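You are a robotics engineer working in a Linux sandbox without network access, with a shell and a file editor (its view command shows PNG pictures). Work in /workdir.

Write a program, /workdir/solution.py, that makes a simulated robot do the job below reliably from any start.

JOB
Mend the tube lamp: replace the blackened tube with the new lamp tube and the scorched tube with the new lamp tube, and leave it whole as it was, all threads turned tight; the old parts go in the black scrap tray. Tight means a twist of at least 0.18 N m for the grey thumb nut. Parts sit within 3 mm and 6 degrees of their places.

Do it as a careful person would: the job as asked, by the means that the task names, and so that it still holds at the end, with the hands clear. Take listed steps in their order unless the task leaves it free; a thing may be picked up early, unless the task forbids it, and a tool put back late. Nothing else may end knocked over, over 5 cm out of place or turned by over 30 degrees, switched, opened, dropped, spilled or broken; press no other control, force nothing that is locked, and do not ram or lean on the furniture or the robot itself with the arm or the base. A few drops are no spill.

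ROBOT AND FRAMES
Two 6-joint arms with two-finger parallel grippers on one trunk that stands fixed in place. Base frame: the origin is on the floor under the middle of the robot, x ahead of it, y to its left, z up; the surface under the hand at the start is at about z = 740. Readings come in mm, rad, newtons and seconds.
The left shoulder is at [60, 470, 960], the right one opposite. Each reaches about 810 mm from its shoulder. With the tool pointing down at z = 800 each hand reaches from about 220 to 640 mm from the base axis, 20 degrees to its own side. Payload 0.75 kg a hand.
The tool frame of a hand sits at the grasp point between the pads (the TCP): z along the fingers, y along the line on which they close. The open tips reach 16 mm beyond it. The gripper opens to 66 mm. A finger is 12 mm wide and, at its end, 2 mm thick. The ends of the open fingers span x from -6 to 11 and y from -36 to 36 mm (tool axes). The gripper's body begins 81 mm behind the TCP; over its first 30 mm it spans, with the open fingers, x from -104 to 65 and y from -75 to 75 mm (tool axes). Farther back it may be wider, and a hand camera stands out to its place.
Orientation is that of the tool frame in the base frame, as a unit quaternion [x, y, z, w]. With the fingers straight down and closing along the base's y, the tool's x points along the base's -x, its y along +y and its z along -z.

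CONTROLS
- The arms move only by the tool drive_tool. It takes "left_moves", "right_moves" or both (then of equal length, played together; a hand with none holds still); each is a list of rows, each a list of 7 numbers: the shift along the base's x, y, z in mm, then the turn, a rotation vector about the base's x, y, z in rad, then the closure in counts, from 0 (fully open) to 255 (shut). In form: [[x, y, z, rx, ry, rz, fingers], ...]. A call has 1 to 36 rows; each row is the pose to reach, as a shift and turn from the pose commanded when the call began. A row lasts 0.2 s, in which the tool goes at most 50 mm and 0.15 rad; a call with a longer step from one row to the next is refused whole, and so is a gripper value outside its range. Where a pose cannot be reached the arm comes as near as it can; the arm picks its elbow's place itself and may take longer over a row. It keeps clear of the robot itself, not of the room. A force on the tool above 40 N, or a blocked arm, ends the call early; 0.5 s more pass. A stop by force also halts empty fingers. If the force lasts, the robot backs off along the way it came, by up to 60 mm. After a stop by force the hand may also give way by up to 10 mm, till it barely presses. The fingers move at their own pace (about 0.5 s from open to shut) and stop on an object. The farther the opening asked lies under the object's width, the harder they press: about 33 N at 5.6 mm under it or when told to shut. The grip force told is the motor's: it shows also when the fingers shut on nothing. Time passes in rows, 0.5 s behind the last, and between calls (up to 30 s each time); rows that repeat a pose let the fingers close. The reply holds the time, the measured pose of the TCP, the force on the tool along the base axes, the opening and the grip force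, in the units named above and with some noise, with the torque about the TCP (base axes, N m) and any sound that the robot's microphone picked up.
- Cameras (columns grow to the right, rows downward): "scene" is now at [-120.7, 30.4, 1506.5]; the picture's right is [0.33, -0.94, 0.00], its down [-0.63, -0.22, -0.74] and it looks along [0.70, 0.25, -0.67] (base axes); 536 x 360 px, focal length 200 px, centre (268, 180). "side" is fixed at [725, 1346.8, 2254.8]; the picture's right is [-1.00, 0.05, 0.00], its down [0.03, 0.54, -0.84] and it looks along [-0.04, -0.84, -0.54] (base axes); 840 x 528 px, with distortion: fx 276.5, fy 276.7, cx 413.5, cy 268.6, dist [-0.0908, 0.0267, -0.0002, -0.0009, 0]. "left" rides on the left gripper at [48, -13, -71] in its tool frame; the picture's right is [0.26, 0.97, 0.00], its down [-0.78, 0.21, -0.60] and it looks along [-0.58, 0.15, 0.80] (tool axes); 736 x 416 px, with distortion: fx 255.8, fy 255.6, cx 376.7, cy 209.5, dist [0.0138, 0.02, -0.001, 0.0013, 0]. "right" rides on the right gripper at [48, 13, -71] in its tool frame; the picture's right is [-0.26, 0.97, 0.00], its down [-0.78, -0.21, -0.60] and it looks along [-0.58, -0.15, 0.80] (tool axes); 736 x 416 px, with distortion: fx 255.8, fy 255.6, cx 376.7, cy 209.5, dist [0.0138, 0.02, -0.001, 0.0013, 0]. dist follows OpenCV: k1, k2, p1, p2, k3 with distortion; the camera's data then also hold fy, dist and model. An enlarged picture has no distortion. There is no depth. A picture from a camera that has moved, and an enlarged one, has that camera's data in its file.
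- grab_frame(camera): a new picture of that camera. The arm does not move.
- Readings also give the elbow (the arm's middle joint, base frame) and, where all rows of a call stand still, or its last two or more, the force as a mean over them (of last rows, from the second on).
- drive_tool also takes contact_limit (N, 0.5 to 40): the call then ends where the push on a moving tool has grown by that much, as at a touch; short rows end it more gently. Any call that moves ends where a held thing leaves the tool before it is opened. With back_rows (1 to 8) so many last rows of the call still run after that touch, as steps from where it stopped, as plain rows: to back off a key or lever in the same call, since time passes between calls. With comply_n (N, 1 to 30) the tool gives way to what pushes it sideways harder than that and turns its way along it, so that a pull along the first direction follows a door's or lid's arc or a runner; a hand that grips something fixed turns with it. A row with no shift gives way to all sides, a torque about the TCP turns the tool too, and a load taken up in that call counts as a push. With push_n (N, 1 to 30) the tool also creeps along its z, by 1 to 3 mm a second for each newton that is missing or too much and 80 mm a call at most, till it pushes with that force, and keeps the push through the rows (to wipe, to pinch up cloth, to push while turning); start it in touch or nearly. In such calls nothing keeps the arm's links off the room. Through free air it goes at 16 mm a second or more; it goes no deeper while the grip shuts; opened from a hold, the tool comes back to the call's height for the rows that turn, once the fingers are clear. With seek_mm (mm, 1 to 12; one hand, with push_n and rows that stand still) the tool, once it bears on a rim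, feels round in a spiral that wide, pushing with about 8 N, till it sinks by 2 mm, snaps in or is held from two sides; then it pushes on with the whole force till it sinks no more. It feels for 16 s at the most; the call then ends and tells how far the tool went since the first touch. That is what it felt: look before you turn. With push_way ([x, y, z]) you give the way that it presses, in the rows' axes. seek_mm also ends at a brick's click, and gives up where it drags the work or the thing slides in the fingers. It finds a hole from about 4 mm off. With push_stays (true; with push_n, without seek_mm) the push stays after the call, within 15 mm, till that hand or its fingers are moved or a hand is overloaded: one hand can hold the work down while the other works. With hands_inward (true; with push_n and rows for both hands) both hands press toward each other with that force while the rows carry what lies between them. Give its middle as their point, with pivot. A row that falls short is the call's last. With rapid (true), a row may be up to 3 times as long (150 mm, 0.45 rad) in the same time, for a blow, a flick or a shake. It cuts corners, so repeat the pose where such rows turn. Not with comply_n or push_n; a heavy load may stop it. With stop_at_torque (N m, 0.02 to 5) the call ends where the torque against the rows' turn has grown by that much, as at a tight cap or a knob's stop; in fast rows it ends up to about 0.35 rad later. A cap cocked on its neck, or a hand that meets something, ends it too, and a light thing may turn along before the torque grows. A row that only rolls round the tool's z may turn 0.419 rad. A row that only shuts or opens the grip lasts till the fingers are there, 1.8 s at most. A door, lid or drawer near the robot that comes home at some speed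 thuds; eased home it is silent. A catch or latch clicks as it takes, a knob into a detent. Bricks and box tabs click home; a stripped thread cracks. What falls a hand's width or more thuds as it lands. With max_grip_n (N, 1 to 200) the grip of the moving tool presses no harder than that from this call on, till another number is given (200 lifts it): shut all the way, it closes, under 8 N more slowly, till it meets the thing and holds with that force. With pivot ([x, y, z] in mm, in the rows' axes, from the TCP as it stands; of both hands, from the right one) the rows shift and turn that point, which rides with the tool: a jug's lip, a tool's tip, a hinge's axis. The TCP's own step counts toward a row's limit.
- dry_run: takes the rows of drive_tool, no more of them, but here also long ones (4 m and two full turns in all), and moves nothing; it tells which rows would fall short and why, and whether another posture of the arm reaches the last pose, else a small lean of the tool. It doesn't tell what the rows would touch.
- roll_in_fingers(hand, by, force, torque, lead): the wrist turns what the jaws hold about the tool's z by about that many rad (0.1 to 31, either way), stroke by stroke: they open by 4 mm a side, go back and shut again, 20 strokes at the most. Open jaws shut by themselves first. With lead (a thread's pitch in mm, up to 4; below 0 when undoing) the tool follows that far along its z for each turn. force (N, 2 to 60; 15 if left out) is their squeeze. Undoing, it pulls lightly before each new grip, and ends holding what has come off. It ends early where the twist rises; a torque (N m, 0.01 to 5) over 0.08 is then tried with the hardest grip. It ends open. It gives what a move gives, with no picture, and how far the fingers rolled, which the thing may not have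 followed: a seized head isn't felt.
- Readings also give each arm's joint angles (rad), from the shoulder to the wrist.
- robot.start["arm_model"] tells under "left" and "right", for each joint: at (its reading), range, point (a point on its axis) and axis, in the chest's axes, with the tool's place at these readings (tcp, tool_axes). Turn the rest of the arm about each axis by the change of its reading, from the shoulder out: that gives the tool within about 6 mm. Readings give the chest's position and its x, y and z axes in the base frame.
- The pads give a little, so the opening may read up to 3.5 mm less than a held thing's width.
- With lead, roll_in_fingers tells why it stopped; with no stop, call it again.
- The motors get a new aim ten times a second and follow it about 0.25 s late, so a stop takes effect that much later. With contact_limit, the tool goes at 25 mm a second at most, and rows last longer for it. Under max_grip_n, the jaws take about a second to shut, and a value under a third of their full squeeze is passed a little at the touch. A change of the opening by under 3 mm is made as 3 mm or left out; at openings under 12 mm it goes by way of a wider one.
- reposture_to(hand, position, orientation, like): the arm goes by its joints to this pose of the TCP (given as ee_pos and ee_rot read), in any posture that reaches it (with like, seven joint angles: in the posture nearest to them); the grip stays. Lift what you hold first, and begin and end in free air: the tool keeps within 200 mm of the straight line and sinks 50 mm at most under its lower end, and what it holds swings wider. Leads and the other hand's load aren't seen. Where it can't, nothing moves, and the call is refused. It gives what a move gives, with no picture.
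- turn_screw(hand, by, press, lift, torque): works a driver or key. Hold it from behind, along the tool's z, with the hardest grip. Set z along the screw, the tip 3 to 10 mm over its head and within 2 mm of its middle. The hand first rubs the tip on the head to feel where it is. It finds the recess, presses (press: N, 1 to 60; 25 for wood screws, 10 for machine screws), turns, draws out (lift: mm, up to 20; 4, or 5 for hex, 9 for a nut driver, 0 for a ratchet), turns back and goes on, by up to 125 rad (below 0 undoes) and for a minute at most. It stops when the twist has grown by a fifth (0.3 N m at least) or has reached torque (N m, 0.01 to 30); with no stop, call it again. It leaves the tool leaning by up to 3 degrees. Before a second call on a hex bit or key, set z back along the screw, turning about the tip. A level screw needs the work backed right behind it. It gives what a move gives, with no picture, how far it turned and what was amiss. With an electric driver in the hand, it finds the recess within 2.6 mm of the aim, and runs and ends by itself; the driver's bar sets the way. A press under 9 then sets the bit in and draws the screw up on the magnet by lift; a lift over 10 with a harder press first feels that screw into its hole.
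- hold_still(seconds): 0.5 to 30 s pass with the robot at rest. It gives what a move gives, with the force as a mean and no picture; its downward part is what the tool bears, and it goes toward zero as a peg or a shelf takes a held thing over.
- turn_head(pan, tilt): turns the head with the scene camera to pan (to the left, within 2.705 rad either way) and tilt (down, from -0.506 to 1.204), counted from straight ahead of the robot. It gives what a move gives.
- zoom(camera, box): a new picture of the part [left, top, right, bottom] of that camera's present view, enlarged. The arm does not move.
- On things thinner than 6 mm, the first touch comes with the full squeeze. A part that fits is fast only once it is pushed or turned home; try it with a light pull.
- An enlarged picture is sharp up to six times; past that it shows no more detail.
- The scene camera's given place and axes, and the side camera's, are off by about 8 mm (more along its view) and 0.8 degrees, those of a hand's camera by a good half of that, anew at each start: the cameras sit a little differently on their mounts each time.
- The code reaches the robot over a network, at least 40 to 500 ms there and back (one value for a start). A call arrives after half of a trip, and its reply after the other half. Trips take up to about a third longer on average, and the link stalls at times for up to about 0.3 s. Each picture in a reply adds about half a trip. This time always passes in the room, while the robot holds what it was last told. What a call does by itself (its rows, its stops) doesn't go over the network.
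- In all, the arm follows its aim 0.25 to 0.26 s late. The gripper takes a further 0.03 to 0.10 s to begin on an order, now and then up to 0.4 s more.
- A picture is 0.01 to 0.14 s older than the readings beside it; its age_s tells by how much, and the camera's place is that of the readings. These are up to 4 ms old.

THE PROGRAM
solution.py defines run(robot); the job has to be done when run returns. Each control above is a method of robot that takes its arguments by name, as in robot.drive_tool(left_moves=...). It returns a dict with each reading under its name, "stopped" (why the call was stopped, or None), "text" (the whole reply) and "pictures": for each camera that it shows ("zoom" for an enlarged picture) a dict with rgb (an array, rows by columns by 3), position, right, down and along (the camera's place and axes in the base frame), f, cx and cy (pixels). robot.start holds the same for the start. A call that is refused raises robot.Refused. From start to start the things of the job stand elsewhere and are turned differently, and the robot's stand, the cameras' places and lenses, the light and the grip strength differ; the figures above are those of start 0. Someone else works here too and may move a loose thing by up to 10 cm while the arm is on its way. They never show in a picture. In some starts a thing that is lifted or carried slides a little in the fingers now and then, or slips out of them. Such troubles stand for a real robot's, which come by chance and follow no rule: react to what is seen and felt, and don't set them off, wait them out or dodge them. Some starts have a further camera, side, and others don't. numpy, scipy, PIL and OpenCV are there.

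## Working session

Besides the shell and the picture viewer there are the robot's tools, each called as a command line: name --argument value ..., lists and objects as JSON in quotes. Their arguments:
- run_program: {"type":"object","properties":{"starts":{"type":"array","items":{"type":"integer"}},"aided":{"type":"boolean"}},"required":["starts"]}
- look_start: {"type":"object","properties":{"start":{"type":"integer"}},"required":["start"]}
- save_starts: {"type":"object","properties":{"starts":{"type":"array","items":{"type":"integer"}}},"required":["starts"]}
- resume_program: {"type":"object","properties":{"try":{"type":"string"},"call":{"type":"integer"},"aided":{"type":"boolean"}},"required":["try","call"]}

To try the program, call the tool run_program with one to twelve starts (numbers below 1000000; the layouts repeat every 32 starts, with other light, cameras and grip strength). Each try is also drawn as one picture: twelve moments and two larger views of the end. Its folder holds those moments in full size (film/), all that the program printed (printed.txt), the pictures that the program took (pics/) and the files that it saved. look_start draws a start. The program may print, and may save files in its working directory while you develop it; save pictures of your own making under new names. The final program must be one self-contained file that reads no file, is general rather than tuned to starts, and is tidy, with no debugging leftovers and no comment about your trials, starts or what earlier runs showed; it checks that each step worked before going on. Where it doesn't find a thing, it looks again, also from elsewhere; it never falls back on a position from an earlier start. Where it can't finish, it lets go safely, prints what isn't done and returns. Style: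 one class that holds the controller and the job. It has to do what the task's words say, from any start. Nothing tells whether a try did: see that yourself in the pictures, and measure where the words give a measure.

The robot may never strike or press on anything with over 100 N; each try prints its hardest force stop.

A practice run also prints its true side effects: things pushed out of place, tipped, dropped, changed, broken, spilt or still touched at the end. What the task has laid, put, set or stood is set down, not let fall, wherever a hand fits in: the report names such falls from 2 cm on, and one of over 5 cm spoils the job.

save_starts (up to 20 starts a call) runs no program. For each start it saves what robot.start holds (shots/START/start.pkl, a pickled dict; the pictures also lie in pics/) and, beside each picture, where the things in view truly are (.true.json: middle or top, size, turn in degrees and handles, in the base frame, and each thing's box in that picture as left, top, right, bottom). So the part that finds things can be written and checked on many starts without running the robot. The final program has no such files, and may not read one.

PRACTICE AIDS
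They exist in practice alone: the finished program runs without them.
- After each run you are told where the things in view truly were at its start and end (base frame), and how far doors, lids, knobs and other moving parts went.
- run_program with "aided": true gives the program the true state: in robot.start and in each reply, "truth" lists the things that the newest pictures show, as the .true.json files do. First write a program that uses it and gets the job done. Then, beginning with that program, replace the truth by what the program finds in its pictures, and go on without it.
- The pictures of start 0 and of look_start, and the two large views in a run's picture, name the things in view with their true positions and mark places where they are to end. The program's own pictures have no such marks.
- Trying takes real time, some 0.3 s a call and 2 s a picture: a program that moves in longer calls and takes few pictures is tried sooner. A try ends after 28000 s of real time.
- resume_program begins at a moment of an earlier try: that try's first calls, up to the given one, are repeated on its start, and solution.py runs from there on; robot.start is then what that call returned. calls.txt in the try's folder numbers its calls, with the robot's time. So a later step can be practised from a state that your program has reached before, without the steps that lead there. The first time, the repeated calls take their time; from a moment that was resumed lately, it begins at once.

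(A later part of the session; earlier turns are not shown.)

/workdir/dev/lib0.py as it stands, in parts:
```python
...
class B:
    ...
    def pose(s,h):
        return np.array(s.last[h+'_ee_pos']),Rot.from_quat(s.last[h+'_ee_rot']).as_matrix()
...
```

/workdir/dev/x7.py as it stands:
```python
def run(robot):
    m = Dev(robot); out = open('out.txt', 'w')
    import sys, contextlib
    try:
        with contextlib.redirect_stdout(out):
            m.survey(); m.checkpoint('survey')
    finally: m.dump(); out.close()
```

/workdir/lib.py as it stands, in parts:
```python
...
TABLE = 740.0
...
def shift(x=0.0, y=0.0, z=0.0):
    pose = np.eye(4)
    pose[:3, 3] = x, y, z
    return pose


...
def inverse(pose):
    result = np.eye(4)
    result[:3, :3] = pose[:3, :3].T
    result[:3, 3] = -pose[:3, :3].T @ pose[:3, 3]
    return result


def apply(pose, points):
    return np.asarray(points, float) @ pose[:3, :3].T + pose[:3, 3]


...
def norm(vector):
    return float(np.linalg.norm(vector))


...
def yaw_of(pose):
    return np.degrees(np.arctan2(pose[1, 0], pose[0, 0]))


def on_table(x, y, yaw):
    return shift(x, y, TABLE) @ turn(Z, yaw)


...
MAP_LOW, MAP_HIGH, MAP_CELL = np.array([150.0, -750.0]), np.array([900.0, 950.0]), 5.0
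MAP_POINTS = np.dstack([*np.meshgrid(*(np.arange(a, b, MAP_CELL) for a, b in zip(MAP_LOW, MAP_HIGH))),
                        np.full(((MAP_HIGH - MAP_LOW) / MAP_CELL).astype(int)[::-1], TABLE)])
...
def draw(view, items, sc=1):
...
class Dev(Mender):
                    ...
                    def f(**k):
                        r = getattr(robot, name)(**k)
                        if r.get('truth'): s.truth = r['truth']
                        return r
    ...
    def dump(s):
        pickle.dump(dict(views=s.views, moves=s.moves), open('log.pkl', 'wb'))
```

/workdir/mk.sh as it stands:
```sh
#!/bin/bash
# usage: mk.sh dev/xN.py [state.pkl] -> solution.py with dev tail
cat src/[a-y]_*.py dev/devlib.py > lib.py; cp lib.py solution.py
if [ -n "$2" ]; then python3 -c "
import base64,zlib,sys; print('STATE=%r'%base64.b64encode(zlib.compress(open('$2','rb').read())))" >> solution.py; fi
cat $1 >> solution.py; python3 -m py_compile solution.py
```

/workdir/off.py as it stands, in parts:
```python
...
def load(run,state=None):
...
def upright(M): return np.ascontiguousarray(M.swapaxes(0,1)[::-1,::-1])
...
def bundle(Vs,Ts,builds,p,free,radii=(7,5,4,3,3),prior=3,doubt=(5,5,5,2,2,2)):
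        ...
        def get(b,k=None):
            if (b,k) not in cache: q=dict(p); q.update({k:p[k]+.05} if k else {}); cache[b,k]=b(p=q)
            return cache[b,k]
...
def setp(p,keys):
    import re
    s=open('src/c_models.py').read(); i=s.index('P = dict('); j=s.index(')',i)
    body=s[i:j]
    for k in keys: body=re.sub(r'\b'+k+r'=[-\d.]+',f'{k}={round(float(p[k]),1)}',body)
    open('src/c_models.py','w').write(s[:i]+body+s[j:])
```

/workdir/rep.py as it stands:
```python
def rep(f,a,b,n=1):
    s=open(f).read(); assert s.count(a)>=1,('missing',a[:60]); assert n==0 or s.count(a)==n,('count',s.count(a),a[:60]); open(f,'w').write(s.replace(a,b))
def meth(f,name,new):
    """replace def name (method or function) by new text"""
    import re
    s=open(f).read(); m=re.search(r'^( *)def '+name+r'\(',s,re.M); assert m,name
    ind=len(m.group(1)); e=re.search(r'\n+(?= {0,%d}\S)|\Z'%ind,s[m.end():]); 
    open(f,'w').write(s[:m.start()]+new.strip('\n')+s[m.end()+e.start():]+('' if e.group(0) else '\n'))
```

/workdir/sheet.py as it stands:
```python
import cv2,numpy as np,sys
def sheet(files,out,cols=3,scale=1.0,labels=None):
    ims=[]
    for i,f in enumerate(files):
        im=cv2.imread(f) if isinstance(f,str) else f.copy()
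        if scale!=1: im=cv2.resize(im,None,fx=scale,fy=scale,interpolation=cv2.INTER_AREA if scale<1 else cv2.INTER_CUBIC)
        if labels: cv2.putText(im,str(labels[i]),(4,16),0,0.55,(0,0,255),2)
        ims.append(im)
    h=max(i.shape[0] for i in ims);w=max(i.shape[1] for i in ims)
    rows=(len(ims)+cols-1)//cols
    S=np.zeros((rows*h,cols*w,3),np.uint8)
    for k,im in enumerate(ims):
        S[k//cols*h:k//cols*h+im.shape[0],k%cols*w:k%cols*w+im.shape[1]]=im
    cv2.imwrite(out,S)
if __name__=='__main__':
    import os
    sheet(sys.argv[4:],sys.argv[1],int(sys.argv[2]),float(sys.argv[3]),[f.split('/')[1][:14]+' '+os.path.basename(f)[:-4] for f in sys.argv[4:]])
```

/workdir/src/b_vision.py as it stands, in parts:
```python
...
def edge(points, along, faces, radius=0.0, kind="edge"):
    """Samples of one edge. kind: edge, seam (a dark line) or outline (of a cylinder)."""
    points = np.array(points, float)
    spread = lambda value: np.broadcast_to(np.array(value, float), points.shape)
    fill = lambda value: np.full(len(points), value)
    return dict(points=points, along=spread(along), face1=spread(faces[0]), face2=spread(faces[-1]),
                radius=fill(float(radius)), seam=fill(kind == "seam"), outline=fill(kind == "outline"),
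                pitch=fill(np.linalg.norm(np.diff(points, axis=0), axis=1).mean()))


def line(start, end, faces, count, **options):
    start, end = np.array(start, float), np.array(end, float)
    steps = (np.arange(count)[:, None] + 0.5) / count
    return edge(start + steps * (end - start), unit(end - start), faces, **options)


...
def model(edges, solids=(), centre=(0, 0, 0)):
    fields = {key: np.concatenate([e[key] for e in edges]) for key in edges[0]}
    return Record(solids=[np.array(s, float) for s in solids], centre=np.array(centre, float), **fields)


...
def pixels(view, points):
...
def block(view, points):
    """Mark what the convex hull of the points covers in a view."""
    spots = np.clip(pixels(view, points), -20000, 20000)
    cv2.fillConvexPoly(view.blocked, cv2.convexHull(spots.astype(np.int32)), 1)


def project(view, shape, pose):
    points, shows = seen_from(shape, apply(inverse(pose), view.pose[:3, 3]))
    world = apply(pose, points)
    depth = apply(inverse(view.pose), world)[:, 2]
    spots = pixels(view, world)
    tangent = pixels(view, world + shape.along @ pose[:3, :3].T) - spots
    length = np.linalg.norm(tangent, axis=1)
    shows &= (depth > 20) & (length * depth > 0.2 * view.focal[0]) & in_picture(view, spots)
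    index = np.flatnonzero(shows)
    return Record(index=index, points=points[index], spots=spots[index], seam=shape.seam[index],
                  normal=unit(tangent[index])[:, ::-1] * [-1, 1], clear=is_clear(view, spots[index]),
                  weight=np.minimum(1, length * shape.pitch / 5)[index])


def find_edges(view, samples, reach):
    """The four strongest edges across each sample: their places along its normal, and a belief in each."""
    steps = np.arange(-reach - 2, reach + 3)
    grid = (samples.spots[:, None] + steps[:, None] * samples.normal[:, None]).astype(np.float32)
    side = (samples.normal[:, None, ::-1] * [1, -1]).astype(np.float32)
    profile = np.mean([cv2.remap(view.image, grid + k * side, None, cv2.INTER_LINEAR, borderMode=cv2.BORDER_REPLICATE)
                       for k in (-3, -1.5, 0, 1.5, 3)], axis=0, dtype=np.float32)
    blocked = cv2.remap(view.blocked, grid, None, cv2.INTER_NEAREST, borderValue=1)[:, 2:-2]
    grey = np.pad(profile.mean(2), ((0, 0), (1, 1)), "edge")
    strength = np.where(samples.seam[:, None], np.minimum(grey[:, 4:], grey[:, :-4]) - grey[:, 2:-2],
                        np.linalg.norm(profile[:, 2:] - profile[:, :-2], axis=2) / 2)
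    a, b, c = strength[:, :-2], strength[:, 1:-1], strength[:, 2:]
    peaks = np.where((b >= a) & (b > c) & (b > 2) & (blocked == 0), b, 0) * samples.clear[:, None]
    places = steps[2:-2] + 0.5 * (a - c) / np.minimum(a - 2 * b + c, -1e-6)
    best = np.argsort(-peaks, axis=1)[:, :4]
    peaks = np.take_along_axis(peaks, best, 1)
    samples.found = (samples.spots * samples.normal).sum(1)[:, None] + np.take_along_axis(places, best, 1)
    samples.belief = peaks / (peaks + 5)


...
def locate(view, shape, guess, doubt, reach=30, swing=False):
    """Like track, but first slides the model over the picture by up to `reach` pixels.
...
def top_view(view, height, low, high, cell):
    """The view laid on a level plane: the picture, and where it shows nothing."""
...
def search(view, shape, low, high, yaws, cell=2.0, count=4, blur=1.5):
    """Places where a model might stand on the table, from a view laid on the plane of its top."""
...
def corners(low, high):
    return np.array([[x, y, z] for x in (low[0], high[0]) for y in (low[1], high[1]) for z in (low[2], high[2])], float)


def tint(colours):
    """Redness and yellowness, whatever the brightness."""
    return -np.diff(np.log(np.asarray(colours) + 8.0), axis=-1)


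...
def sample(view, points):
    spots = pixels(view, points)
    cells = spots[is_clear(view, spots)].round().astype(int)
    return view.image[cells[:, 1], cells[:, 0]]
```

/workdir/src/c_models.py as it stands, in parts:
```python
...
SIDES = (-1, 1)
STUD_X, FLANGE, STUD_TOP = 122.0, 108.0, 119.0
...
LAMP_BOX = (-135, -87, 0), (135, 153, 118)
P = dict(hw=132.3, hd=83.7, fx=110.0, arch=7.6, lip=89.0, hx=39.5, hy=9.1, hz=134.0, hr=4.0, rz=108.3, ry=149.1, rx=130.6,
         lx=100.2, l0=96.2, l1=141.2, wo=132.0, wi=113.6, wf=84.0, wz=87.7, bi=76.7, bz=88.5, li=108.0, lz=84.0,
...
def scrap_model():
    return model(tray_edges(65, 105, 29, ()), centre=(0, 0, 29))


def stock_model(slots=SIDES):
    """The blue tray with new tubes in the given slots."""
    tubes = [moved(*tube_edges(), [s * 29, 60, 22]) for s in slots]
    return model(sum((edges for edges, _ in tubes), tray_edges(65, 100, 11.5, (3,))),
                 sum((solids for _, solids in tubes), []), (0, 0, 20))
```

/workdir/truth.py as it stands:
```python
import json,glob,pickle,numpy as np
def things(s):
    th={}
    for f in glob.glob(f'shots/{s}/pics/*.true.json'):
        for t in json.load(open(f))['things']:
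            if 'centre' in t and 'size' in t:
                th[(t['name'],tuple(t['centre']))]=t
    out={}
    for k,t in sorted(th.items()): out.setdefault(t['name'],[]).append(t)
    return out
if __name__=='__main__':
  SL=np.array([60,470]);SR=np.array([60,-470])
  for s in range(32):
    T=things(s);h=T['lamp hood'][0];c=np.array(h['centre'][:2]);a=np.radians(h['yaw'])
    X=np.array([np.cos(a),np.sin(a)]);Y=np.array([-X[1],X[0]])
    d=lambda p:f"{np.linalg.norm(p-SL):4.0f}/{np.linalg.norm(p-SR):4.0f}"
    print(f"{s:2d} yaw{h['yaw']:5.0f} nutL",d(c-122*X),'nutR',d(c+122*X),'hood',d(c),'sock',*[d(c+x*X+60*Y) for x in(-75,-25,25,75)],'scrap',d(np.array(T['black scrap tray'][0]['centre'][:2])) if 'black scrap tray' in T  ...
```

```bash
cd /workdir
cat >> off.py <<'EOF'
RUN={int(d.split('start')[1])%32:d[5:] for d in sorted(glob.glob('runs/02[567]_*'))}
EOF
cat > t9.py <<'EOF'
from off import *
import sys,warnings; warnings.simplefilter('ignore')
def table_map(views, lamp):
    shares=[]
    for arm in ('left','right'):
        own=[v for v in views if v.arm.name==arm]
        rear = apply(lamp, [[s * 115, y, FLANGE] for s in SIDES for y in (105, 120, 135)])
        white = np.median(tint(np.concatenate([sample(view, rear) for view in own])), axis=0)
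        tints=[]
        for view in own:
            view = Record(**{**vars(view), "blocked": view.blocked.copy()})
            block(view, apply(lamp, corners(*LAMP_BOX)))
            image, blind = top_view(view, TABLE, MAP_LOW, MAP_HIGH, MAP_CELL)
            tints.append(np.where(blind[...,None],np.nan,tint(image)-white).astype(np.float32))
        tints=np.array(tints)
        beside = (np.linalg.norm(MAP_POINTS - lamp[:3, 3], axis=2) < 250)&(MAP_POINTS[..., 0] > 300)&(MAP_POINTS[..., 0] < 600)
        wood=np.nanmedian(tints[:,beside].reshape(-1,2),0)
        along, aside = tints @ wood / (wood @ wood), tints @ [wood[1], -wood[0]] / (wood @ wood)
        shares.append(along-abs(aside))
        print(arm,white,wood,end=' ')
    print()
    return np.nanmedian(np.concatenate(shares),0)
ims=[];out={}
for s in range(32):
    V,S=load(RUN[s],'survey')
    M=table_map(V,S['lamp']); out[s]=M
    M=cv2.applyColorMap(np.uint8(np.clip(np.nan_to_num(M)*200,0,255)),cv2.COLORMAP_TURBO)
    M=upright(M).copy(); cv2.putText(M,str(s),(5,20),0,.6,(255,255,255),2)
    ims.append(M)
pickle.dump(out,open('wood.pkl','wb'))
cv2.imwrite('v/a.png',np.vstack([np.hstack(ims[i:i+4]) for i in range(0,32,4)]))
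EOF
./py t9.py | head -8
```

```text
left [0.01 0.02] [0.12 0.19] right [0.02 0.01] [0.1  0.18] 
left [0.03 0.04] [0.11 0.19] right [-0.  0.] [0.1  0.17] 
left [0.03 0.01] [0.11 0.19] right [-0.02  0.01] [0.11 0.19] 
left [-0.01  0.  ] [0.1  0.17] right [-0.05 -0.03] [0.1  0.17] 
left [0. 0.] [0.12 0.19] right [0.02 0.02] [0.05 0.01] 
left [-0.01  0.  ] [0.12 0.2 ] right [0.02 0.02] [0.11 0.18] 
left [-0.07 -0.01] [0.1  0.19] right [-0.02  0.  ] [0.09 0.18] 
left [-0.01  0.  ] [0.11 0.19] right [-0.02 -0.  ] [0.11 0.18] 
```

View /workdir/v/a.png

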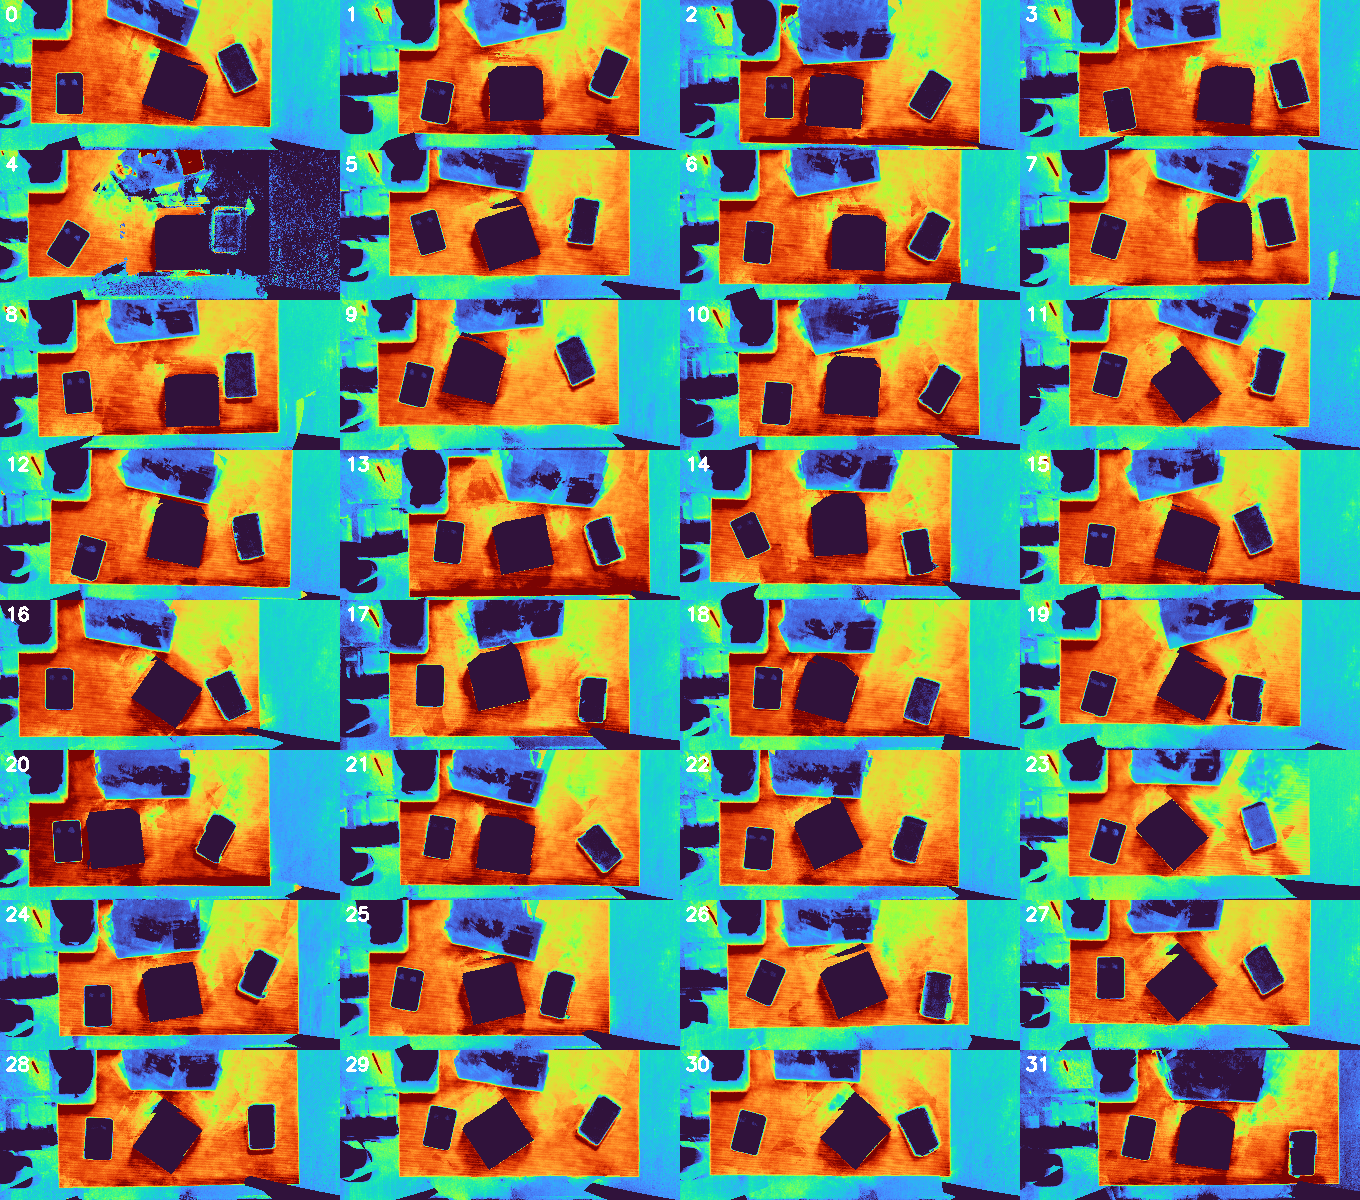

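```bash
cd /workdir && cat > t10.py <<'EOF'
from off import *
ims=[]
for s,ks in ((4,(4,8,11,22)),(23,(4,8,11,22)),(0,(4,8,11,22))):
    V,S=load(RUN[s],'survey')
    for k in ks: ims.append(cv2.resize(V[k].picture['rgb'][...,::-1],None,fx=.5,fy=.5,interpolation=cv2.INTER_AREA))
cv2.imwrite('v/a.png',np.vstack([np.hstack(ims[i:i+4]) for i in range(0,12,4)]))
for s in range(32):
    V,S=load(RUN[s],'survey')
    print(s,[ (int(np.median(V[k].image[100:250,200:500])), round(float((V[k].image.min(2)>245).mean()),2)) for k in (4,10)],end='; ')
EOF
./py t10.py
```

```text
0 [(202, 0.01), (188, 0.0)]; 1 [(171, 0.0), (191, 0.0)]; 2 [(184, 0.01), (187, 0.0)]; 3 [(163, 0.0), (184, 0.0)]; 4 [(195, 0.01), (181, 0.0)]; 5 [(176, 0.0), (184, 0.0)]; 6 [(200, 0.02), (184, 0.0)]; 7 [(190, 0.02), (203, 0.04)]; 8 [(169, 0.0), (162, 0.0)]; 9 [(187, 0.0), (173, 0.0)]; 10 [(194, 0.02), (179, 0.0)]; 11 [(158, 0.0), (169, 0.0)]; 12 [(172, 0.0), (206, 0.01)]; 13 [(158, 0.0), (170, 0.0)]; 14 [(215, 0.04), (196, 0.0)]; 15 [(179, 0.0), (185, 0.0)]; 16 [(182, 0.0), (216, 0.02)]; 17 [(189, 0.03), (182, 0.0)]; 18 [(198, 0.01), (184, 0.0)]; 19 [(174, 0.0), (184, 0.0)]; 20 [(213, 0.01), (192, 0.0)]; 21 [(196, 0.01), (191, 0.0)]; 22 [(186, 0.0), (210, 0.01)]; 23 [(191, 0.01), (226, 0.06)]; 24 [(187, 0.0), (204, 0.01)]; 25 [(180, 0.01), (206, 0.01)]; 26 [(168, 0.01), (182, 0.0)]; 27 [(200, 0.02), (173, 0.0)]; 28 [(196, 0.02), (170, 0.0)]; 29 [(198, 0.02), (197, 0.01)]; 30 [(191, 0.0), (198, 0.0)]; 31 [(181, 0.02), (193, 0.02)]; 
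```

View /workdir/v/a.png

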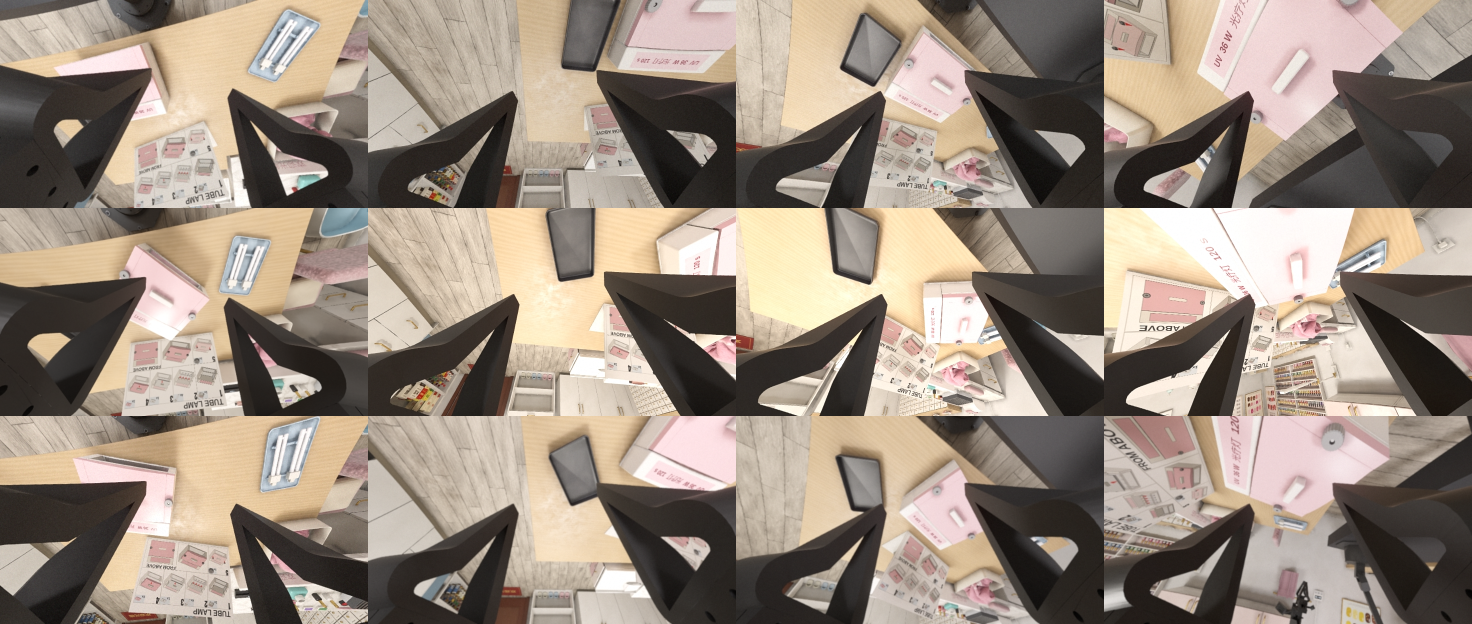

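```bash
cd /workdir && python3 - <<'EOF'
from rep import *
meth('src/b_vision.py','bare_table','''
def wood_likeness(views, lamp):
    """For one camera's views laid on the table: near 1 where they show wood, less elsewhere, nan where blind."""
    label = apply(lamp, [[s * 115, y, FLANGE] for s in SIDES for y in (105, 120, 135)])
    white = np.median(tint(np.concatenate([sample(view, label) for view in views] + [[[200] * 3]])), axis=0)
    tints = []
    for view in views:
        view = Record(**{**vars(view), "blocked": view.blocked.copy()})
        block(view, apply(lamp, corners(*LAMP_BOX)))
        image, blind = top_view(view, TABLE, MAP_LOW, MAP_HIGH, MAP_CELL)
        tints.append(np.where((blind | (image.min(2) > 215))[..., None], np.nan, tint(image) - white).astype(np.float32))
    tints = np.array(tints)
    middle = tints[:, (abs(MAP_POINTS[..., :2] - [450, 150]) < [150, 500]).all(2)].reshape(-1, 2)
    wood = np.median(middle[middle[:, 1] > np.nanmedian(middle[:, 1])], axis=0)
    return (tints @ wood - abs(tints @ [wood[1], -wood[0]])) / (wood @ wood)
''')
EOF
./mk.sh dev/x7.py; cat > t9.py <<'EOF'
from off import *
from truth import things
import sys,warnings,time; warnings.simplefilter('ignore')
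ims=[];out={}
for s in range(32):
    V,S=load(RUN[s],'survey'); lamp=S['lamp']
    L=np.concatenate([wood_likeness([v for v in V if v.arm.name==a],lamp) for a in ('left','right')])
    votes,looks=(L>0.55).sum(0),np.isfinite(L).sum(0)
    wood=((votes>0)&(votes>=0.5*looks)).astype(np.uint8)
    local=apply(inverse(lamp),MAP_POINTS)[...,:2]
    outside=np.maximum(np.array(LAMP_BOX[0][:2])-local,local-LAMP_BOX[1][:2]).max(2)
    wood[(outside<12)|((looks==0)&(outside<70))]=1
    wood=cv2.morphologyEx(cv2.morphologyEx(wood,cv2.MORPH_CLOSE,np.ones((3,3))),cv2.MORPH_OPEN,np.ones((7,7)))
    labels=cv2.connectedComponents(wood)[1]
    wood=labels==np.median(labels[outside<=0])
    pts=MAP_POINTS[wood&(outside>12)][:,:2]; lo,hi=np.percentile(pts,[0.7,99.5],axis=0)
    top=((MAP_POINTS[...,:2]>=lo)&(MAP_POINTS[...,:2]<=[900,hi[1]])).all(2)
    M=np.zeros(wood.shape+(3,),np.uint8); M[top]=(0,0,160); M[wood]=(150,200,220); M[wood&~top]=(0,200,0); M[outside<0]=(200,150,255)
    t0=time.time(); found={}
    for name,shape,low,high,views in (('blue tube tray',stock_model(),(280,250),(620,760),V[:5]),('black scrap tray',scrap_model(),(280,-560),(660,-40),V[7:12])):
        fits=[]
        for v in views:
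            for g in search(v,shape,low,high,np.arange(-180,0,5.),cell=4.,count=2):
                fits.append(locate(v,shape,g,(10,10,10,2,2,4),8))
        fits.sort(key=lambda f:-f.score); found[name]=fits[0].pose
        tr=things(s).get(name); tr=tr[0] if tr else None
        print(s,name[:5],[(round(f.score),round(float(f.share),2),round(norm(f.pose[:2,3]-fits[0].pose[:2,3]))) for f in fits[:4]],fits[0].pose[:3,3].round(),round(yaw_of(fits[0].pose)),(tr['centre'][:2],tr['yaw']) if tr and not (norm(fits[0].pose[:2,3]-tr['centre'][:2])<20) else '',end=' | ')
    print(round(time.time()-t0,1),lo,hi)
    out[s]=dict(wood=wood,lo=lo,hi=hi,lamp=lamp,stock=found['blue tube tray'],scrap=found['black scrap tray'],left=S['left'].offsets,right=S['right'].offsets)
    M=upright(M).copy(); cv2.putText(M,str(s),(5,20),0,.6,(255,255,255),2)
    ims.append(M)
pickle.dump(out,open('maps.pkl','wb'))
cv2.imwrite('v/a.png',np.vstack([np.hstack(ims[i:i+4]) for i in range(0,32,4)]))
EOF
./py t9.py | sed 's/, /,/g; s/  */ /g'
```

```text
0 blue [(210,0.87,0),(184,0.93,4),(154,0.84,3),(134,0.95,2)] [427. 596. 740.] -89 | 0 black [(65,0.99,0),(52,0.99,2),(46,0.96,3),(44,0.77,24)] [ 546. -230. 738.] -64 | 4.2 [ 270. -405.] [895. 790.]
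1 blue [(195,0.97,0),(171,0.87,0),(51,0.54,296),(47,0.51,303)] [388. 458. 741.] -100 | 1 black [(65,1.0,0),(63,0.99,3),(46,0.94,6),(24,0.68,24)] [ 522. -387. 735.] -114 | 4.2 [ 225. -550.] [890. 680.]
2 blue [(170,0.9,0),(169,0.83,2),(52,0.52,292),(42,0.51,299)] [405. 446. 742.] -90 | 2 black [(54,0.95,0),(52,1.0,2),(47,1.0,2),(40,1.0,2)] [ 420. -301. 728.] -120 | 4.1 [ 160. -550.] [890. 645.]
3 blue [(193,0.89,0),(180,0.91,2),(51,0.51,306),(51,0.52,283)] [348. 446. 741.] -80 | 3 black [(56,0.92,0),(52,0.9,30),(49,0.94,27),(48,0.74,275)] [ 445. -389. 731.] -75 ([473.0,-378.0],-75.0) | 4.1 [ 220. -545.] [895. 650.]
4 blue [(237,0.92,0),(177,0.96,5),(173,0.93,4),(172,0.94,4)] [426. 598. 745.] -122 | 4 black [(69,1.0,0),(68,0.99,5),(61,0.94,9),(53,1.0,1)] [ 488. -187. 734.] -91 | 4.0 [ 270. -390.] [895. 805.]
5 blue [(211,0.94,0),(171,0.87,2),(159,0.9,2),(152,0.9,2)] [482. 503. 743.] -74 | 5 black [(69,0.99,0),(69,1.0,3),(51,0.96,4),(45,0.99,0)] [ 531. -264. 736.] -97 | 4.1 [ 270. -495.] [895. 700.]
6 blue [(204,0.91,0),(151,0.89,4),(145,0.79,2),(80,0.58,85)] [434. 552. 739.] -96 | 6 black [(58,1.0,0),(56,0.98,4),(51,0.98,1),(42,1.0,5)] [ 463. -288. 737.] -120 | 4.1 [ 230. -450.] [895. 755.]
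7 blue [(216,0.94,0),(174,0.9,5),(152,0.89,2),(141,0.81,1)] [461. 500. 742.] -107 | 7 black [(72,0.92,0),(70,1.0,4),(53,0.94,9),(45,0.99,8)] [ 534. -327. 732.] -76 | 4.2 [ 225. -495.] [894.55 700. ]
8 blue [(199,0.91,0),(168,0.87,3),(166,0.92,1),(156,0.92,2)] [432. 556. 740.] -85 | 8 black [(69,0.99,0),(57,0.99,6),(52,1.0,2),(48,1.0,4)] [ 511. -240. 741.] -88 | 4.1 [ 225. -440.] [895. 775.]
9 blue [(192,0.9,0),(183,0.87,5),(164,0.84,4),(151,0.9,4)] [472. 563. 737.] -104 | 9 black [(74,0.99,0),(71,1.0,5),(60,1.0,6),(60,0.91,9)] [ 587. -224. 735.] -64 | 4.2 [ 175. -440.] [895. 785.]
10 blue [(192,0.9,0),(169,0.93,2),(74,0.59,277),(69,0.54,289)] [380. 457. 740.] -95 | 10 black [(54,0.99,0),(52,0.92,4),(43,1.0,0),(41,1.0,3)] [ 450. -346. 727.] -120 | 4.2 [ 220. -545.] [895. 650.]
11 blue [(196,0.88,0),(182,0.96,2),(171,0.9,2),(131,0.79,4)] [519. 492. 743.] -105 | 11 black [(67,1.0,0),(65,0.99,5),(47,0.85,8),(43,1.0,2)] [ 530. -283. 735.] -103 | 4.2 [ 270. -500.] [895. 695.]
12 blue [(210,0.89,0),(185,0.95,1),(75,0.57,165),(74,0.53,266)] [359. 501. 739.] -105 | 12 black [(60,0.97,0),(55,0.98,3),(49,0.99,2),(46,1.0,3)] [ 460. -288. 736.] -78 | 4.3 [ 220. -505.] [895. 700.]
13 blue [(192,0.97,0),(153,0.85,2),(152,0.88,2),(36,0.46,178)] [435. 401. 741.] -96 | 13 black [(70,0.98,0),(55,0.98,3),(45,1.0,6),(42,0.86,266)] [ 437. -355. 734.] -71 | 4.2 [ 165. -595.] [885. 603.95]
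14 blue [(185,0.91,0),(179,0.95,1),(178,0.91,1),(164,0.89,1)] [468. 593. 741.] -65 | 14 black [(57,1.0,0),(42,0.79,132),(36,1.0,3),(28,0.77,240)] [ 387. -234. 732.] -80 | 4.1 [ 225. -405.] [895. 790.]
15 blue [(207,0.92,0),(153,0.81,0),(134,0.91,2),(100,0.64,155)] [419. 545. 740.] -97 | 15 black [(85,0.97,0),(52,0.99,1),(46,1.0,1),(43,0.74,299)] [ 491. -213. 737.] -66 | 4.3 [ 225. -445.] [895. 770.]
16 blue [(215,0.85,0),(213,0.91,4),(179,0.9,4),(165,0.96,1)] [449. 645. 741.] -91 | 16 black [(61,0.97,0),(59,0.99,7),(48,1.0,2),(47,0.75,375)] [ 417. -185. 741.] -65 | 4.4 [ 220. -380.] [895. 850.]
17 blue [(208,0.91,0),(172,0.88,1),(152,0.95,1),(146,0.89,2)] [464. 493. 743.] -91 | 17 black [(57,1.0,0),(55,0.98,3),(38,0.78,192),(35,0.66,303)] [ 394. -314. 733.] -93 | 4.4 [ 220. -495.] [895. 695.]
18 blue [(201,0.93,0),(160,0.9,1),(156,0.92,1),(154,0.9,3)] [453. 504. 739.] -94 | 18 black [(57,0.95,0),(54,1.0,3),(43,1.0,1),(35,0.75,338)] [ 389. -260. 731.] -107 | 4.4 [ 195. -495.] [895. 700.]
19 blue [(202,0.85,0),(155,0.91,3),(150,0.83,1),(133,0.89,2)] [427. 549. 743.] -106 | 19 black [(63,1.0,0),(52,1.0,2),(47,0.8,406),(40,0.78,180)] [ 401. -178. 736.] -99 | 4.3 [ 275. -455.] [895. 745.]
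20 blue [(179,0.93,0),(177,0.91,1),(171,0.86,3),(156,0.8,2)] [437. 606. 741.] -87 | 20 black [(69,0.91,0),(57,0.99,2),(51,1.0,1),(46,0.78,429)] [ 447. -125. 737.] -119 | 4.2 [ 220. -395.] [895. 795.]
21 blue [(186,0.95,0),(161,0.97,2),(155,0.85,2),(129,0.9,2)] [457. 445. 743.] -100 | 21 black [(73,0.97,0),(50,1.0,1),(42,0.98,4),(34,1.0,3)] [ 403. -348. 732.] -51 | 4.2 [ 225. -550.] [895. 650.]
22 blue [(188,0.91,0),(148,0.88,3),(135,0.76,3),(115,0.67,34)] [405. 547. 740.] -95 | 22 black [(64,0.99,0),(56,1.0,7),(52,0.98,3),(50,0.89,335)] [ 446. -193. 733.] -107 | 4.2 [ 220. -445.] [890. 745.]
23 blue [(172,0.9,0),(171,0.89,2),(141,0.92,3),(138,0.8,3)] [440. 504. 740.] -107 | 23 black [(78,0.99,0),(50,1.0,1),(48,0.99,2),(43,1.0,2)] [ 515. -241. 736.] -71 | 4.2 [ 160. -495.] [890. 775.]
24 blue [(195,0.89,0),(179,0.93,1),(60,0.54,294),(49,0.53,312)] [367. 453. 741.] -89 | 24 black [(59,1.0,0),(53,0.98,5),(49,1.0,1),(48,1.0,3)] [ 518. -331. 736.] -116 | 4.2 [ 225. -540.] [895. 655.]
25 blue [(218,0.96,0),(176,0.88,4),(169,0.92,6),(160,0.85,6)] [452. 610. 734.] -101 | 25 black [(69,0.99,0),(66,1.0,5),(49,0.75,431),(40,0.73,441)] [ 423. -134. 731.] -104 | 4.2 [ 220. -400.] [895. 800.]
26 blue [(223,0.94,0),(208,0.88,1),(181,0.97,1),(143,0.81,3)] [481. 514. 741.] -113 | 26 black [(64,1.0,0),(48,0.91,2),(44,0.92,25),(34,0.72,270)] [ 414. -321. 737.] -100 | 4.2 [ 265. -485.] [895. 715.]
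27 blue [(197,0.91,0),(162,0.88,1),(152,0.96,2),(147,0.84,2)] [504. 489. 741.] -90 | 27 black [(85,0.97,0),(66,0.99,3),(55,0.98,3),(53,0.97,4)] [ 540. -264. 738.] -59 | 4.2 [ 275. -500.] [895. 705.]
28 blue [(194,0.97,0),(162,0.97,1),(149,0.82,1),(141,0.86,1)] [450. 450. 741.] -92 | 28 black [(61,0.96,0),(49,1.0,1),(49,0.81,31),(48,1.0,2)] [ 505. -351. 739.] -88 | 4.1 [ 215. -540.] [890. 655.]
29 blue [(200,0.93,0),(166,0.83,2),(144,0.93,1),(140,0.91,3)] [503. 448. 739.] -101 | 29 black [(72,1.0,0),(61,0.99,3),(50,0.88,8),(43,0.92,29)] [ 538. -339. 734.] -123 | 4.0 [ 265. -545.] [895. 655.]
30 blue [(232,0.92,0),(195,0.9,1),(169,0.87,2),(166,0.91,1)] [481. 599. 741.] -104 | 30 black [(83,0.97,0),(52,1.0,2),(47,1.0,1),(42,0.99,3)] [ 483. -236. 738.] -66 | 4.0 [ 270. -400.] [895. 795.]
31 blue [(159,0.92,0),(135,0.86,3),(90,0.63,426),(68,0.59,419)] [456. 347. 740.] -101 | 31 black [(57,1.0,0),(57,0.82,411),(55,0.99,2),(39,0.84,406)] [ 381. -455. 734.] -92 | 4.1 [ 225. -640.] [890. 550.]
```

View /workdir/v/a.png

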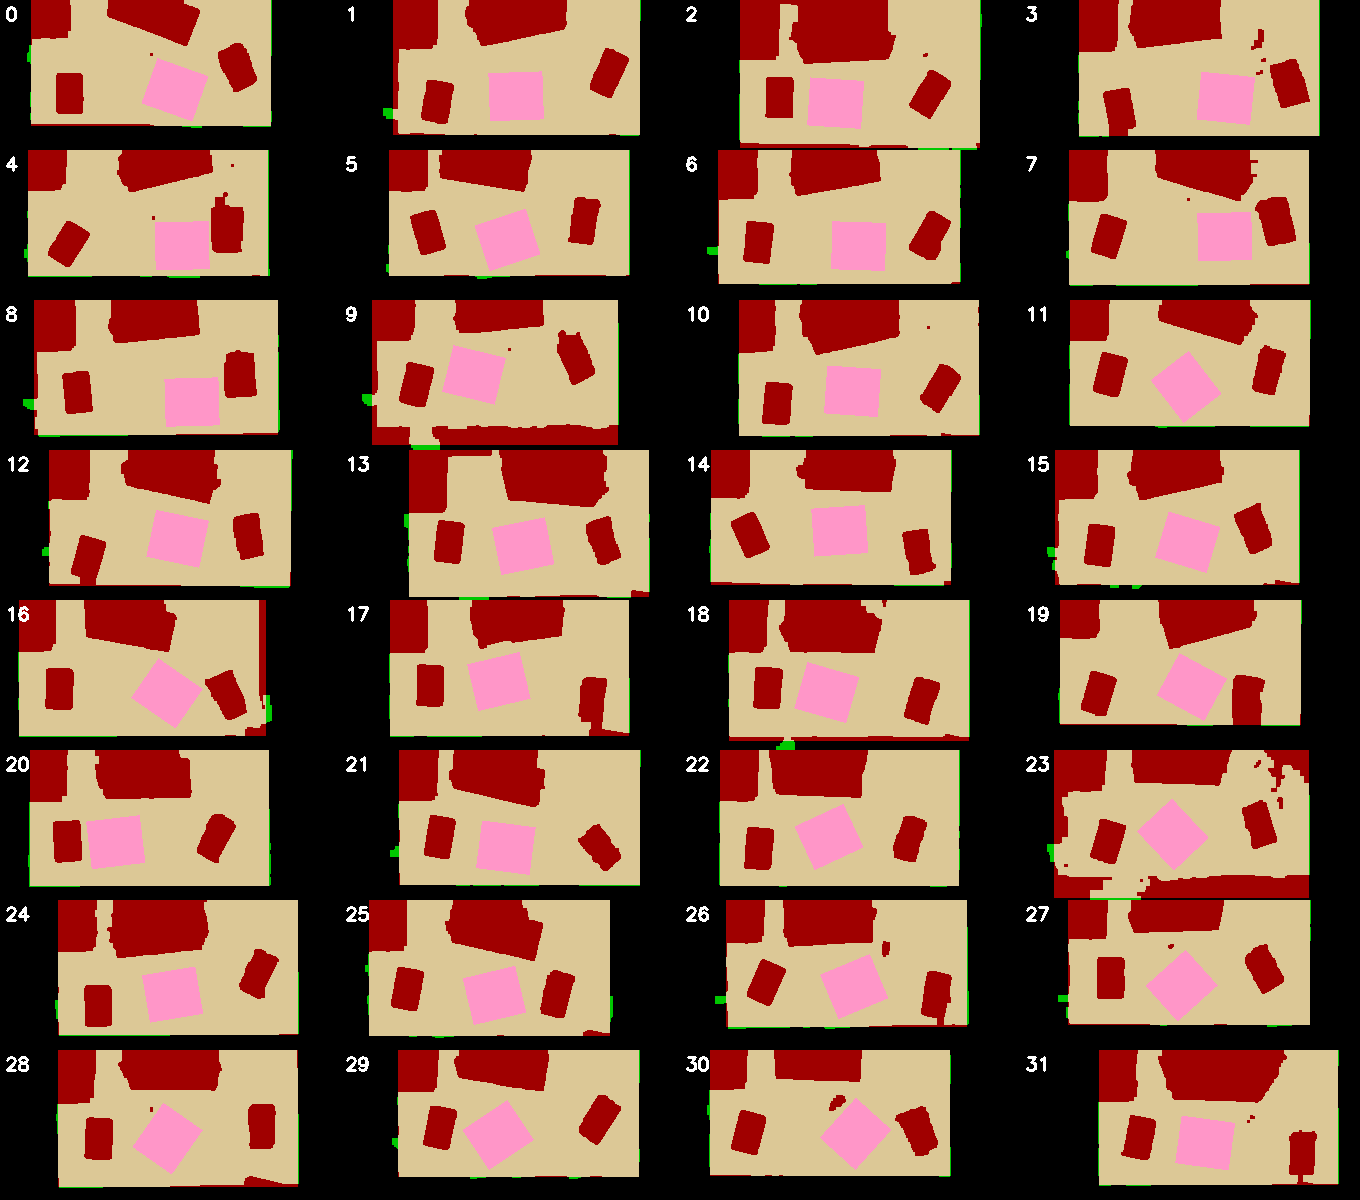

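```bash
cd /workdir && cat > t10.py <<'EOF'
from off import *
ims=[]
M=pickle.load(open('maps.pkl','rb'))
for s,k in ((3,7),(3,9),(0,9),(21,9),(31,7),(23,9)):
    V,S=load(RUN[s],'survey'); v=V[k]
    g=M[s]['scrap'] if s!=3 else on_table(470,-380,-75)
    f=locate(v,scrap_model(),g,(10,10,3,1,1,4),8)
    im=draw(v,[(scrap_model(),f.pose)],3); c=(pixels(v,apply(f.pose,[0,0,20]))*3).astype(int)
    im=np.pad(im,((300,300),(300,300),(0,0)))[c[1]+60:c[1]+540,c[0]+60:c[0]+540]; ims.append(im)
cv2.imwrite('v/a.png',np.vstack([np.hstack(ims[i:i+3]) for i in range(0,6,3)]))
EOF
./py t10.py
```

```text
(no output)
```

View /workdir/v/a.png

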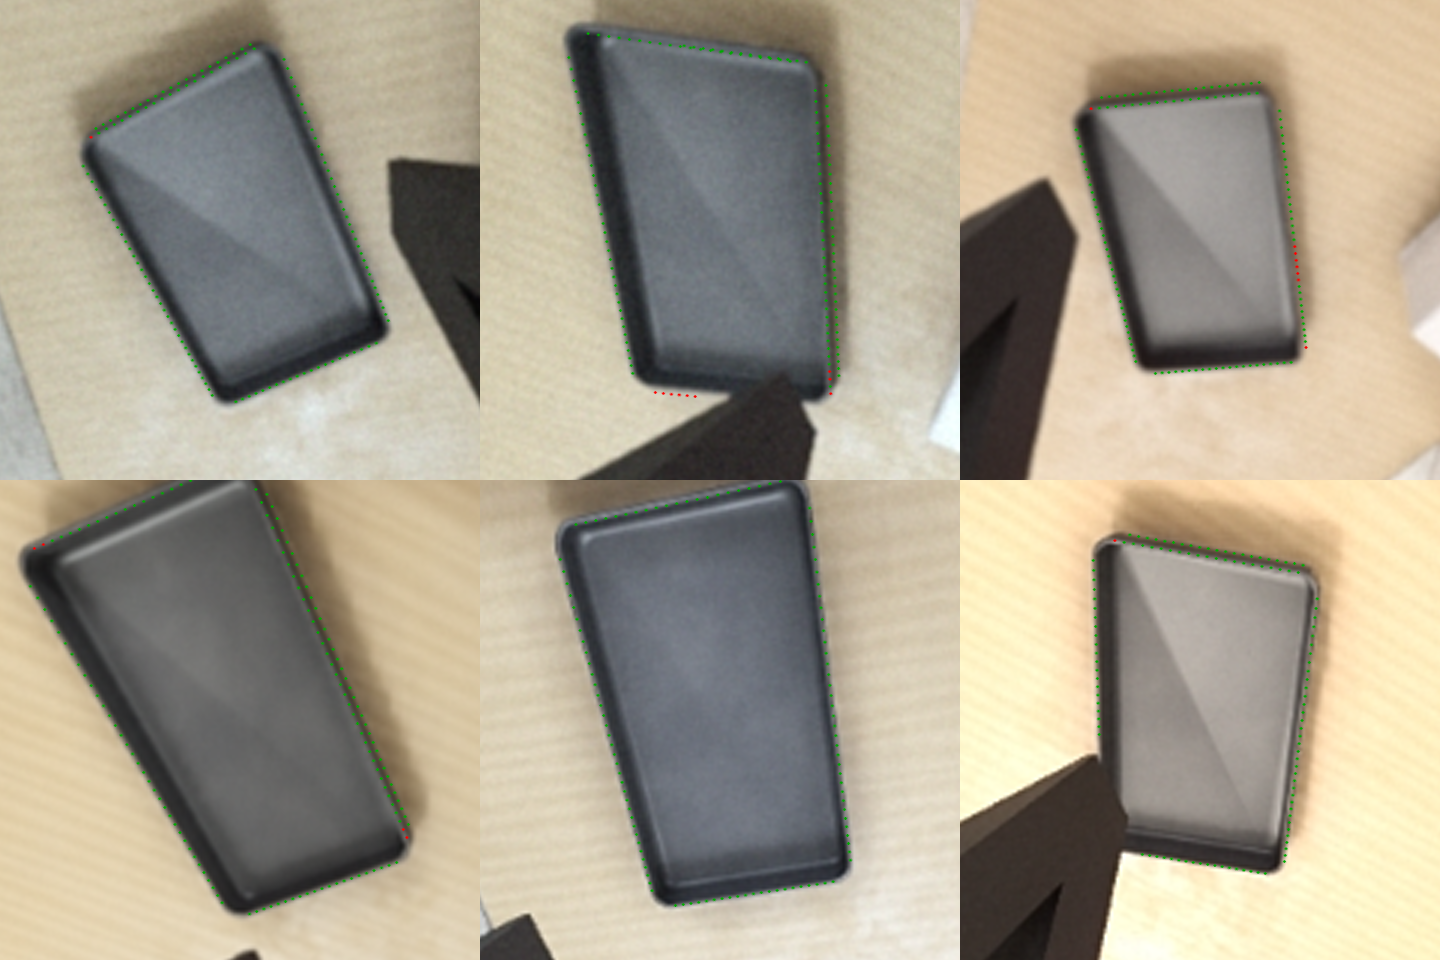

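```bash
cd /workdir && python3 - <<'EOF'
from rep import *
f='src/b_vision.py'
rep(f,'kind: edge, seam (a dark line) or outline (of a cylinder)."""','kind: edge, seam (a dark line), rim (dark to its left) or outline (of a cylinder)."""')
rep(f,'''seam=fill(kind == "seam"), outline=fill(kind == "outline"),
''','''seam=fill(kind == "seam"), rim=fill(kind == "rim"),
                outline=fill(kind == "outline"),
''')
rep(f,'seam=shape.seam[index],','seam=shape.seam[index], rim=shape.rim[index],')
rep(f,'''    a, b, c = strength[:, :-2]''','''    strength = np.where(samples.rim[:, None], grey[:, 3:-1] - grey[:, 1:-3] - 8, strength)
    a, b, c = strength[:, :-2]''')
f='src/c_models.py'
meth(f,'scrap_model','''
def scrap_model(p=P):
    edges = []
    for out, half, length in ((X, p["cw"], p["cl"]), (Y, p["cl"], p["cw"])):
        for way in (-out, out):
            along = (length - 10) * np.cross(Z, way)
            for middle, face in ((half * way + p["ch"] * Z, 0.15 * Z - way), ((half - p["ci"]) * way, way)):
                edges.append(line(middle - along, middle + along, [face], round(length / 20) * 8, kind="rim"))
    return model(edges, centre=(0, 0, 29))
''')
rep(f,'P = dict(','P = dict(cw=65.0, cl=105.0, ch=29.0, ci=2.0, ')
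EOF
./mk.sh dev/x7.py; cat > t10.py <<'EOF'
from off import *
M=pickle.load(open('maps.pkl','rb'))
Vs=[];Ts=[]
for s in range(32):
    V,S=load(RUN[s],'survey'); fits=[]
    for v in V[7:12]:
        for g in search(v,scrap_model(),(280,-560),(660,-40),np.arange(-180,0,5.),cell=4.,count=2):
            fits.append((locate(v,scrap_model(),g,(10,10,5,2,2,4),8),v))
    fits.sort(key=lambda f:-f[0].score); b=fits[0][0]
    bad=[f for f,v in fits if norm(f.pose[:2,3]-b.pose[:2,3])>15][0]
    print(s,round(b.score),round(b.share,2),round(b.pose[2,3]),round(norm(b.pose[:2,3]-M[s]['scrap'][:2,3])),'bad',round(bad.score),round(bad.share,2),end=' | ')
    M[s]['scrap']=b.pose
    if s%2==0: Vs+=[v for f,v in fits[:2]]; Ts+=[f.pose for f,v in fits[:2]]
pickle.dump(M,open('maps.pkl','wb'))
Ts=[shift(z=TABLE-T[2,3])@T for T in Ts]
print(); p,_=bundle(Vs,Ts,[scrap_model]*len(Vs),P,['cw','cl','ch','ci'],doubt=(5,5,1.,.5,.5,2),radii=(5,4,3))
EOF
./py t10.py
```

```text
0 49 1.0 739 1 bad 29 0.81 | 1 56 0.99 738 5 bad 19 0.71 | 2 45 1.0 734 1 bad -4 0.36 | 3 44 1.0 735 26 bad 28 0.73 | 4 54 1.0 735 0 bad 28 0.72 | 5 56 1.0 733 2 bad 28 0.87 | 6 47 0.98 739 1 bad -3 0.4 | 7 53 0.98 747 13 bad 26 0.82 | 8 48 1.0 731 5 bad 24 0.73 | 9 53 1.0 737 6 bad 3 0.47 | 10 43 1.0 728 1 bad 6 0.54 | 11 53 0.99 736 5 bad 25 0.82 | 12 46 0.98 737 3 bad 25 0.75 | 13 54 1.0 735 0 bad 7 0.55 | 14 56 1.0 732 0 bad 8 0.58 | 15 59 1.0 737 0 bad 13 0.57 | 16 49 1.0 735 1 bad 10 0.53 | 17 56 1.0 734 0 bad 1 0.43 | 18 51 1.0 730 3 bad -3 0.42 | 19 52 1.0 735 0 bad 4 0.47 | 20 41 1.0 734 2 bad 5 0.48 | 21 54 0.98 733 0 bad 17 0.72 | 22 52 1.0 733 1 bad 8 0.68 | 23 53 1.0 736 0 bad 23 0.84 | 24 51 1.0 737 1 bad 12 0.61 | 25 54 1.0 738 7 bad 12 0.54 | 26 49 0.95 737 0 bad -3 0.37 | 27 60 1.0 738 0 bad 23 0.65 | 28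 48 1.0 735 2 bad 29 0.81 | 29 50 0.99 726 7 bad 20 0.9 | 30 60 1.0 738 0 bad 23 0.83 | 31 57 1.0 734 0 bad 11 0.65 | 
rms 0.24 n 1564 cw=63.8(0.2) cl=103.7(0.3) ch=28.6(1.3) ci=0.4(0.4)
```

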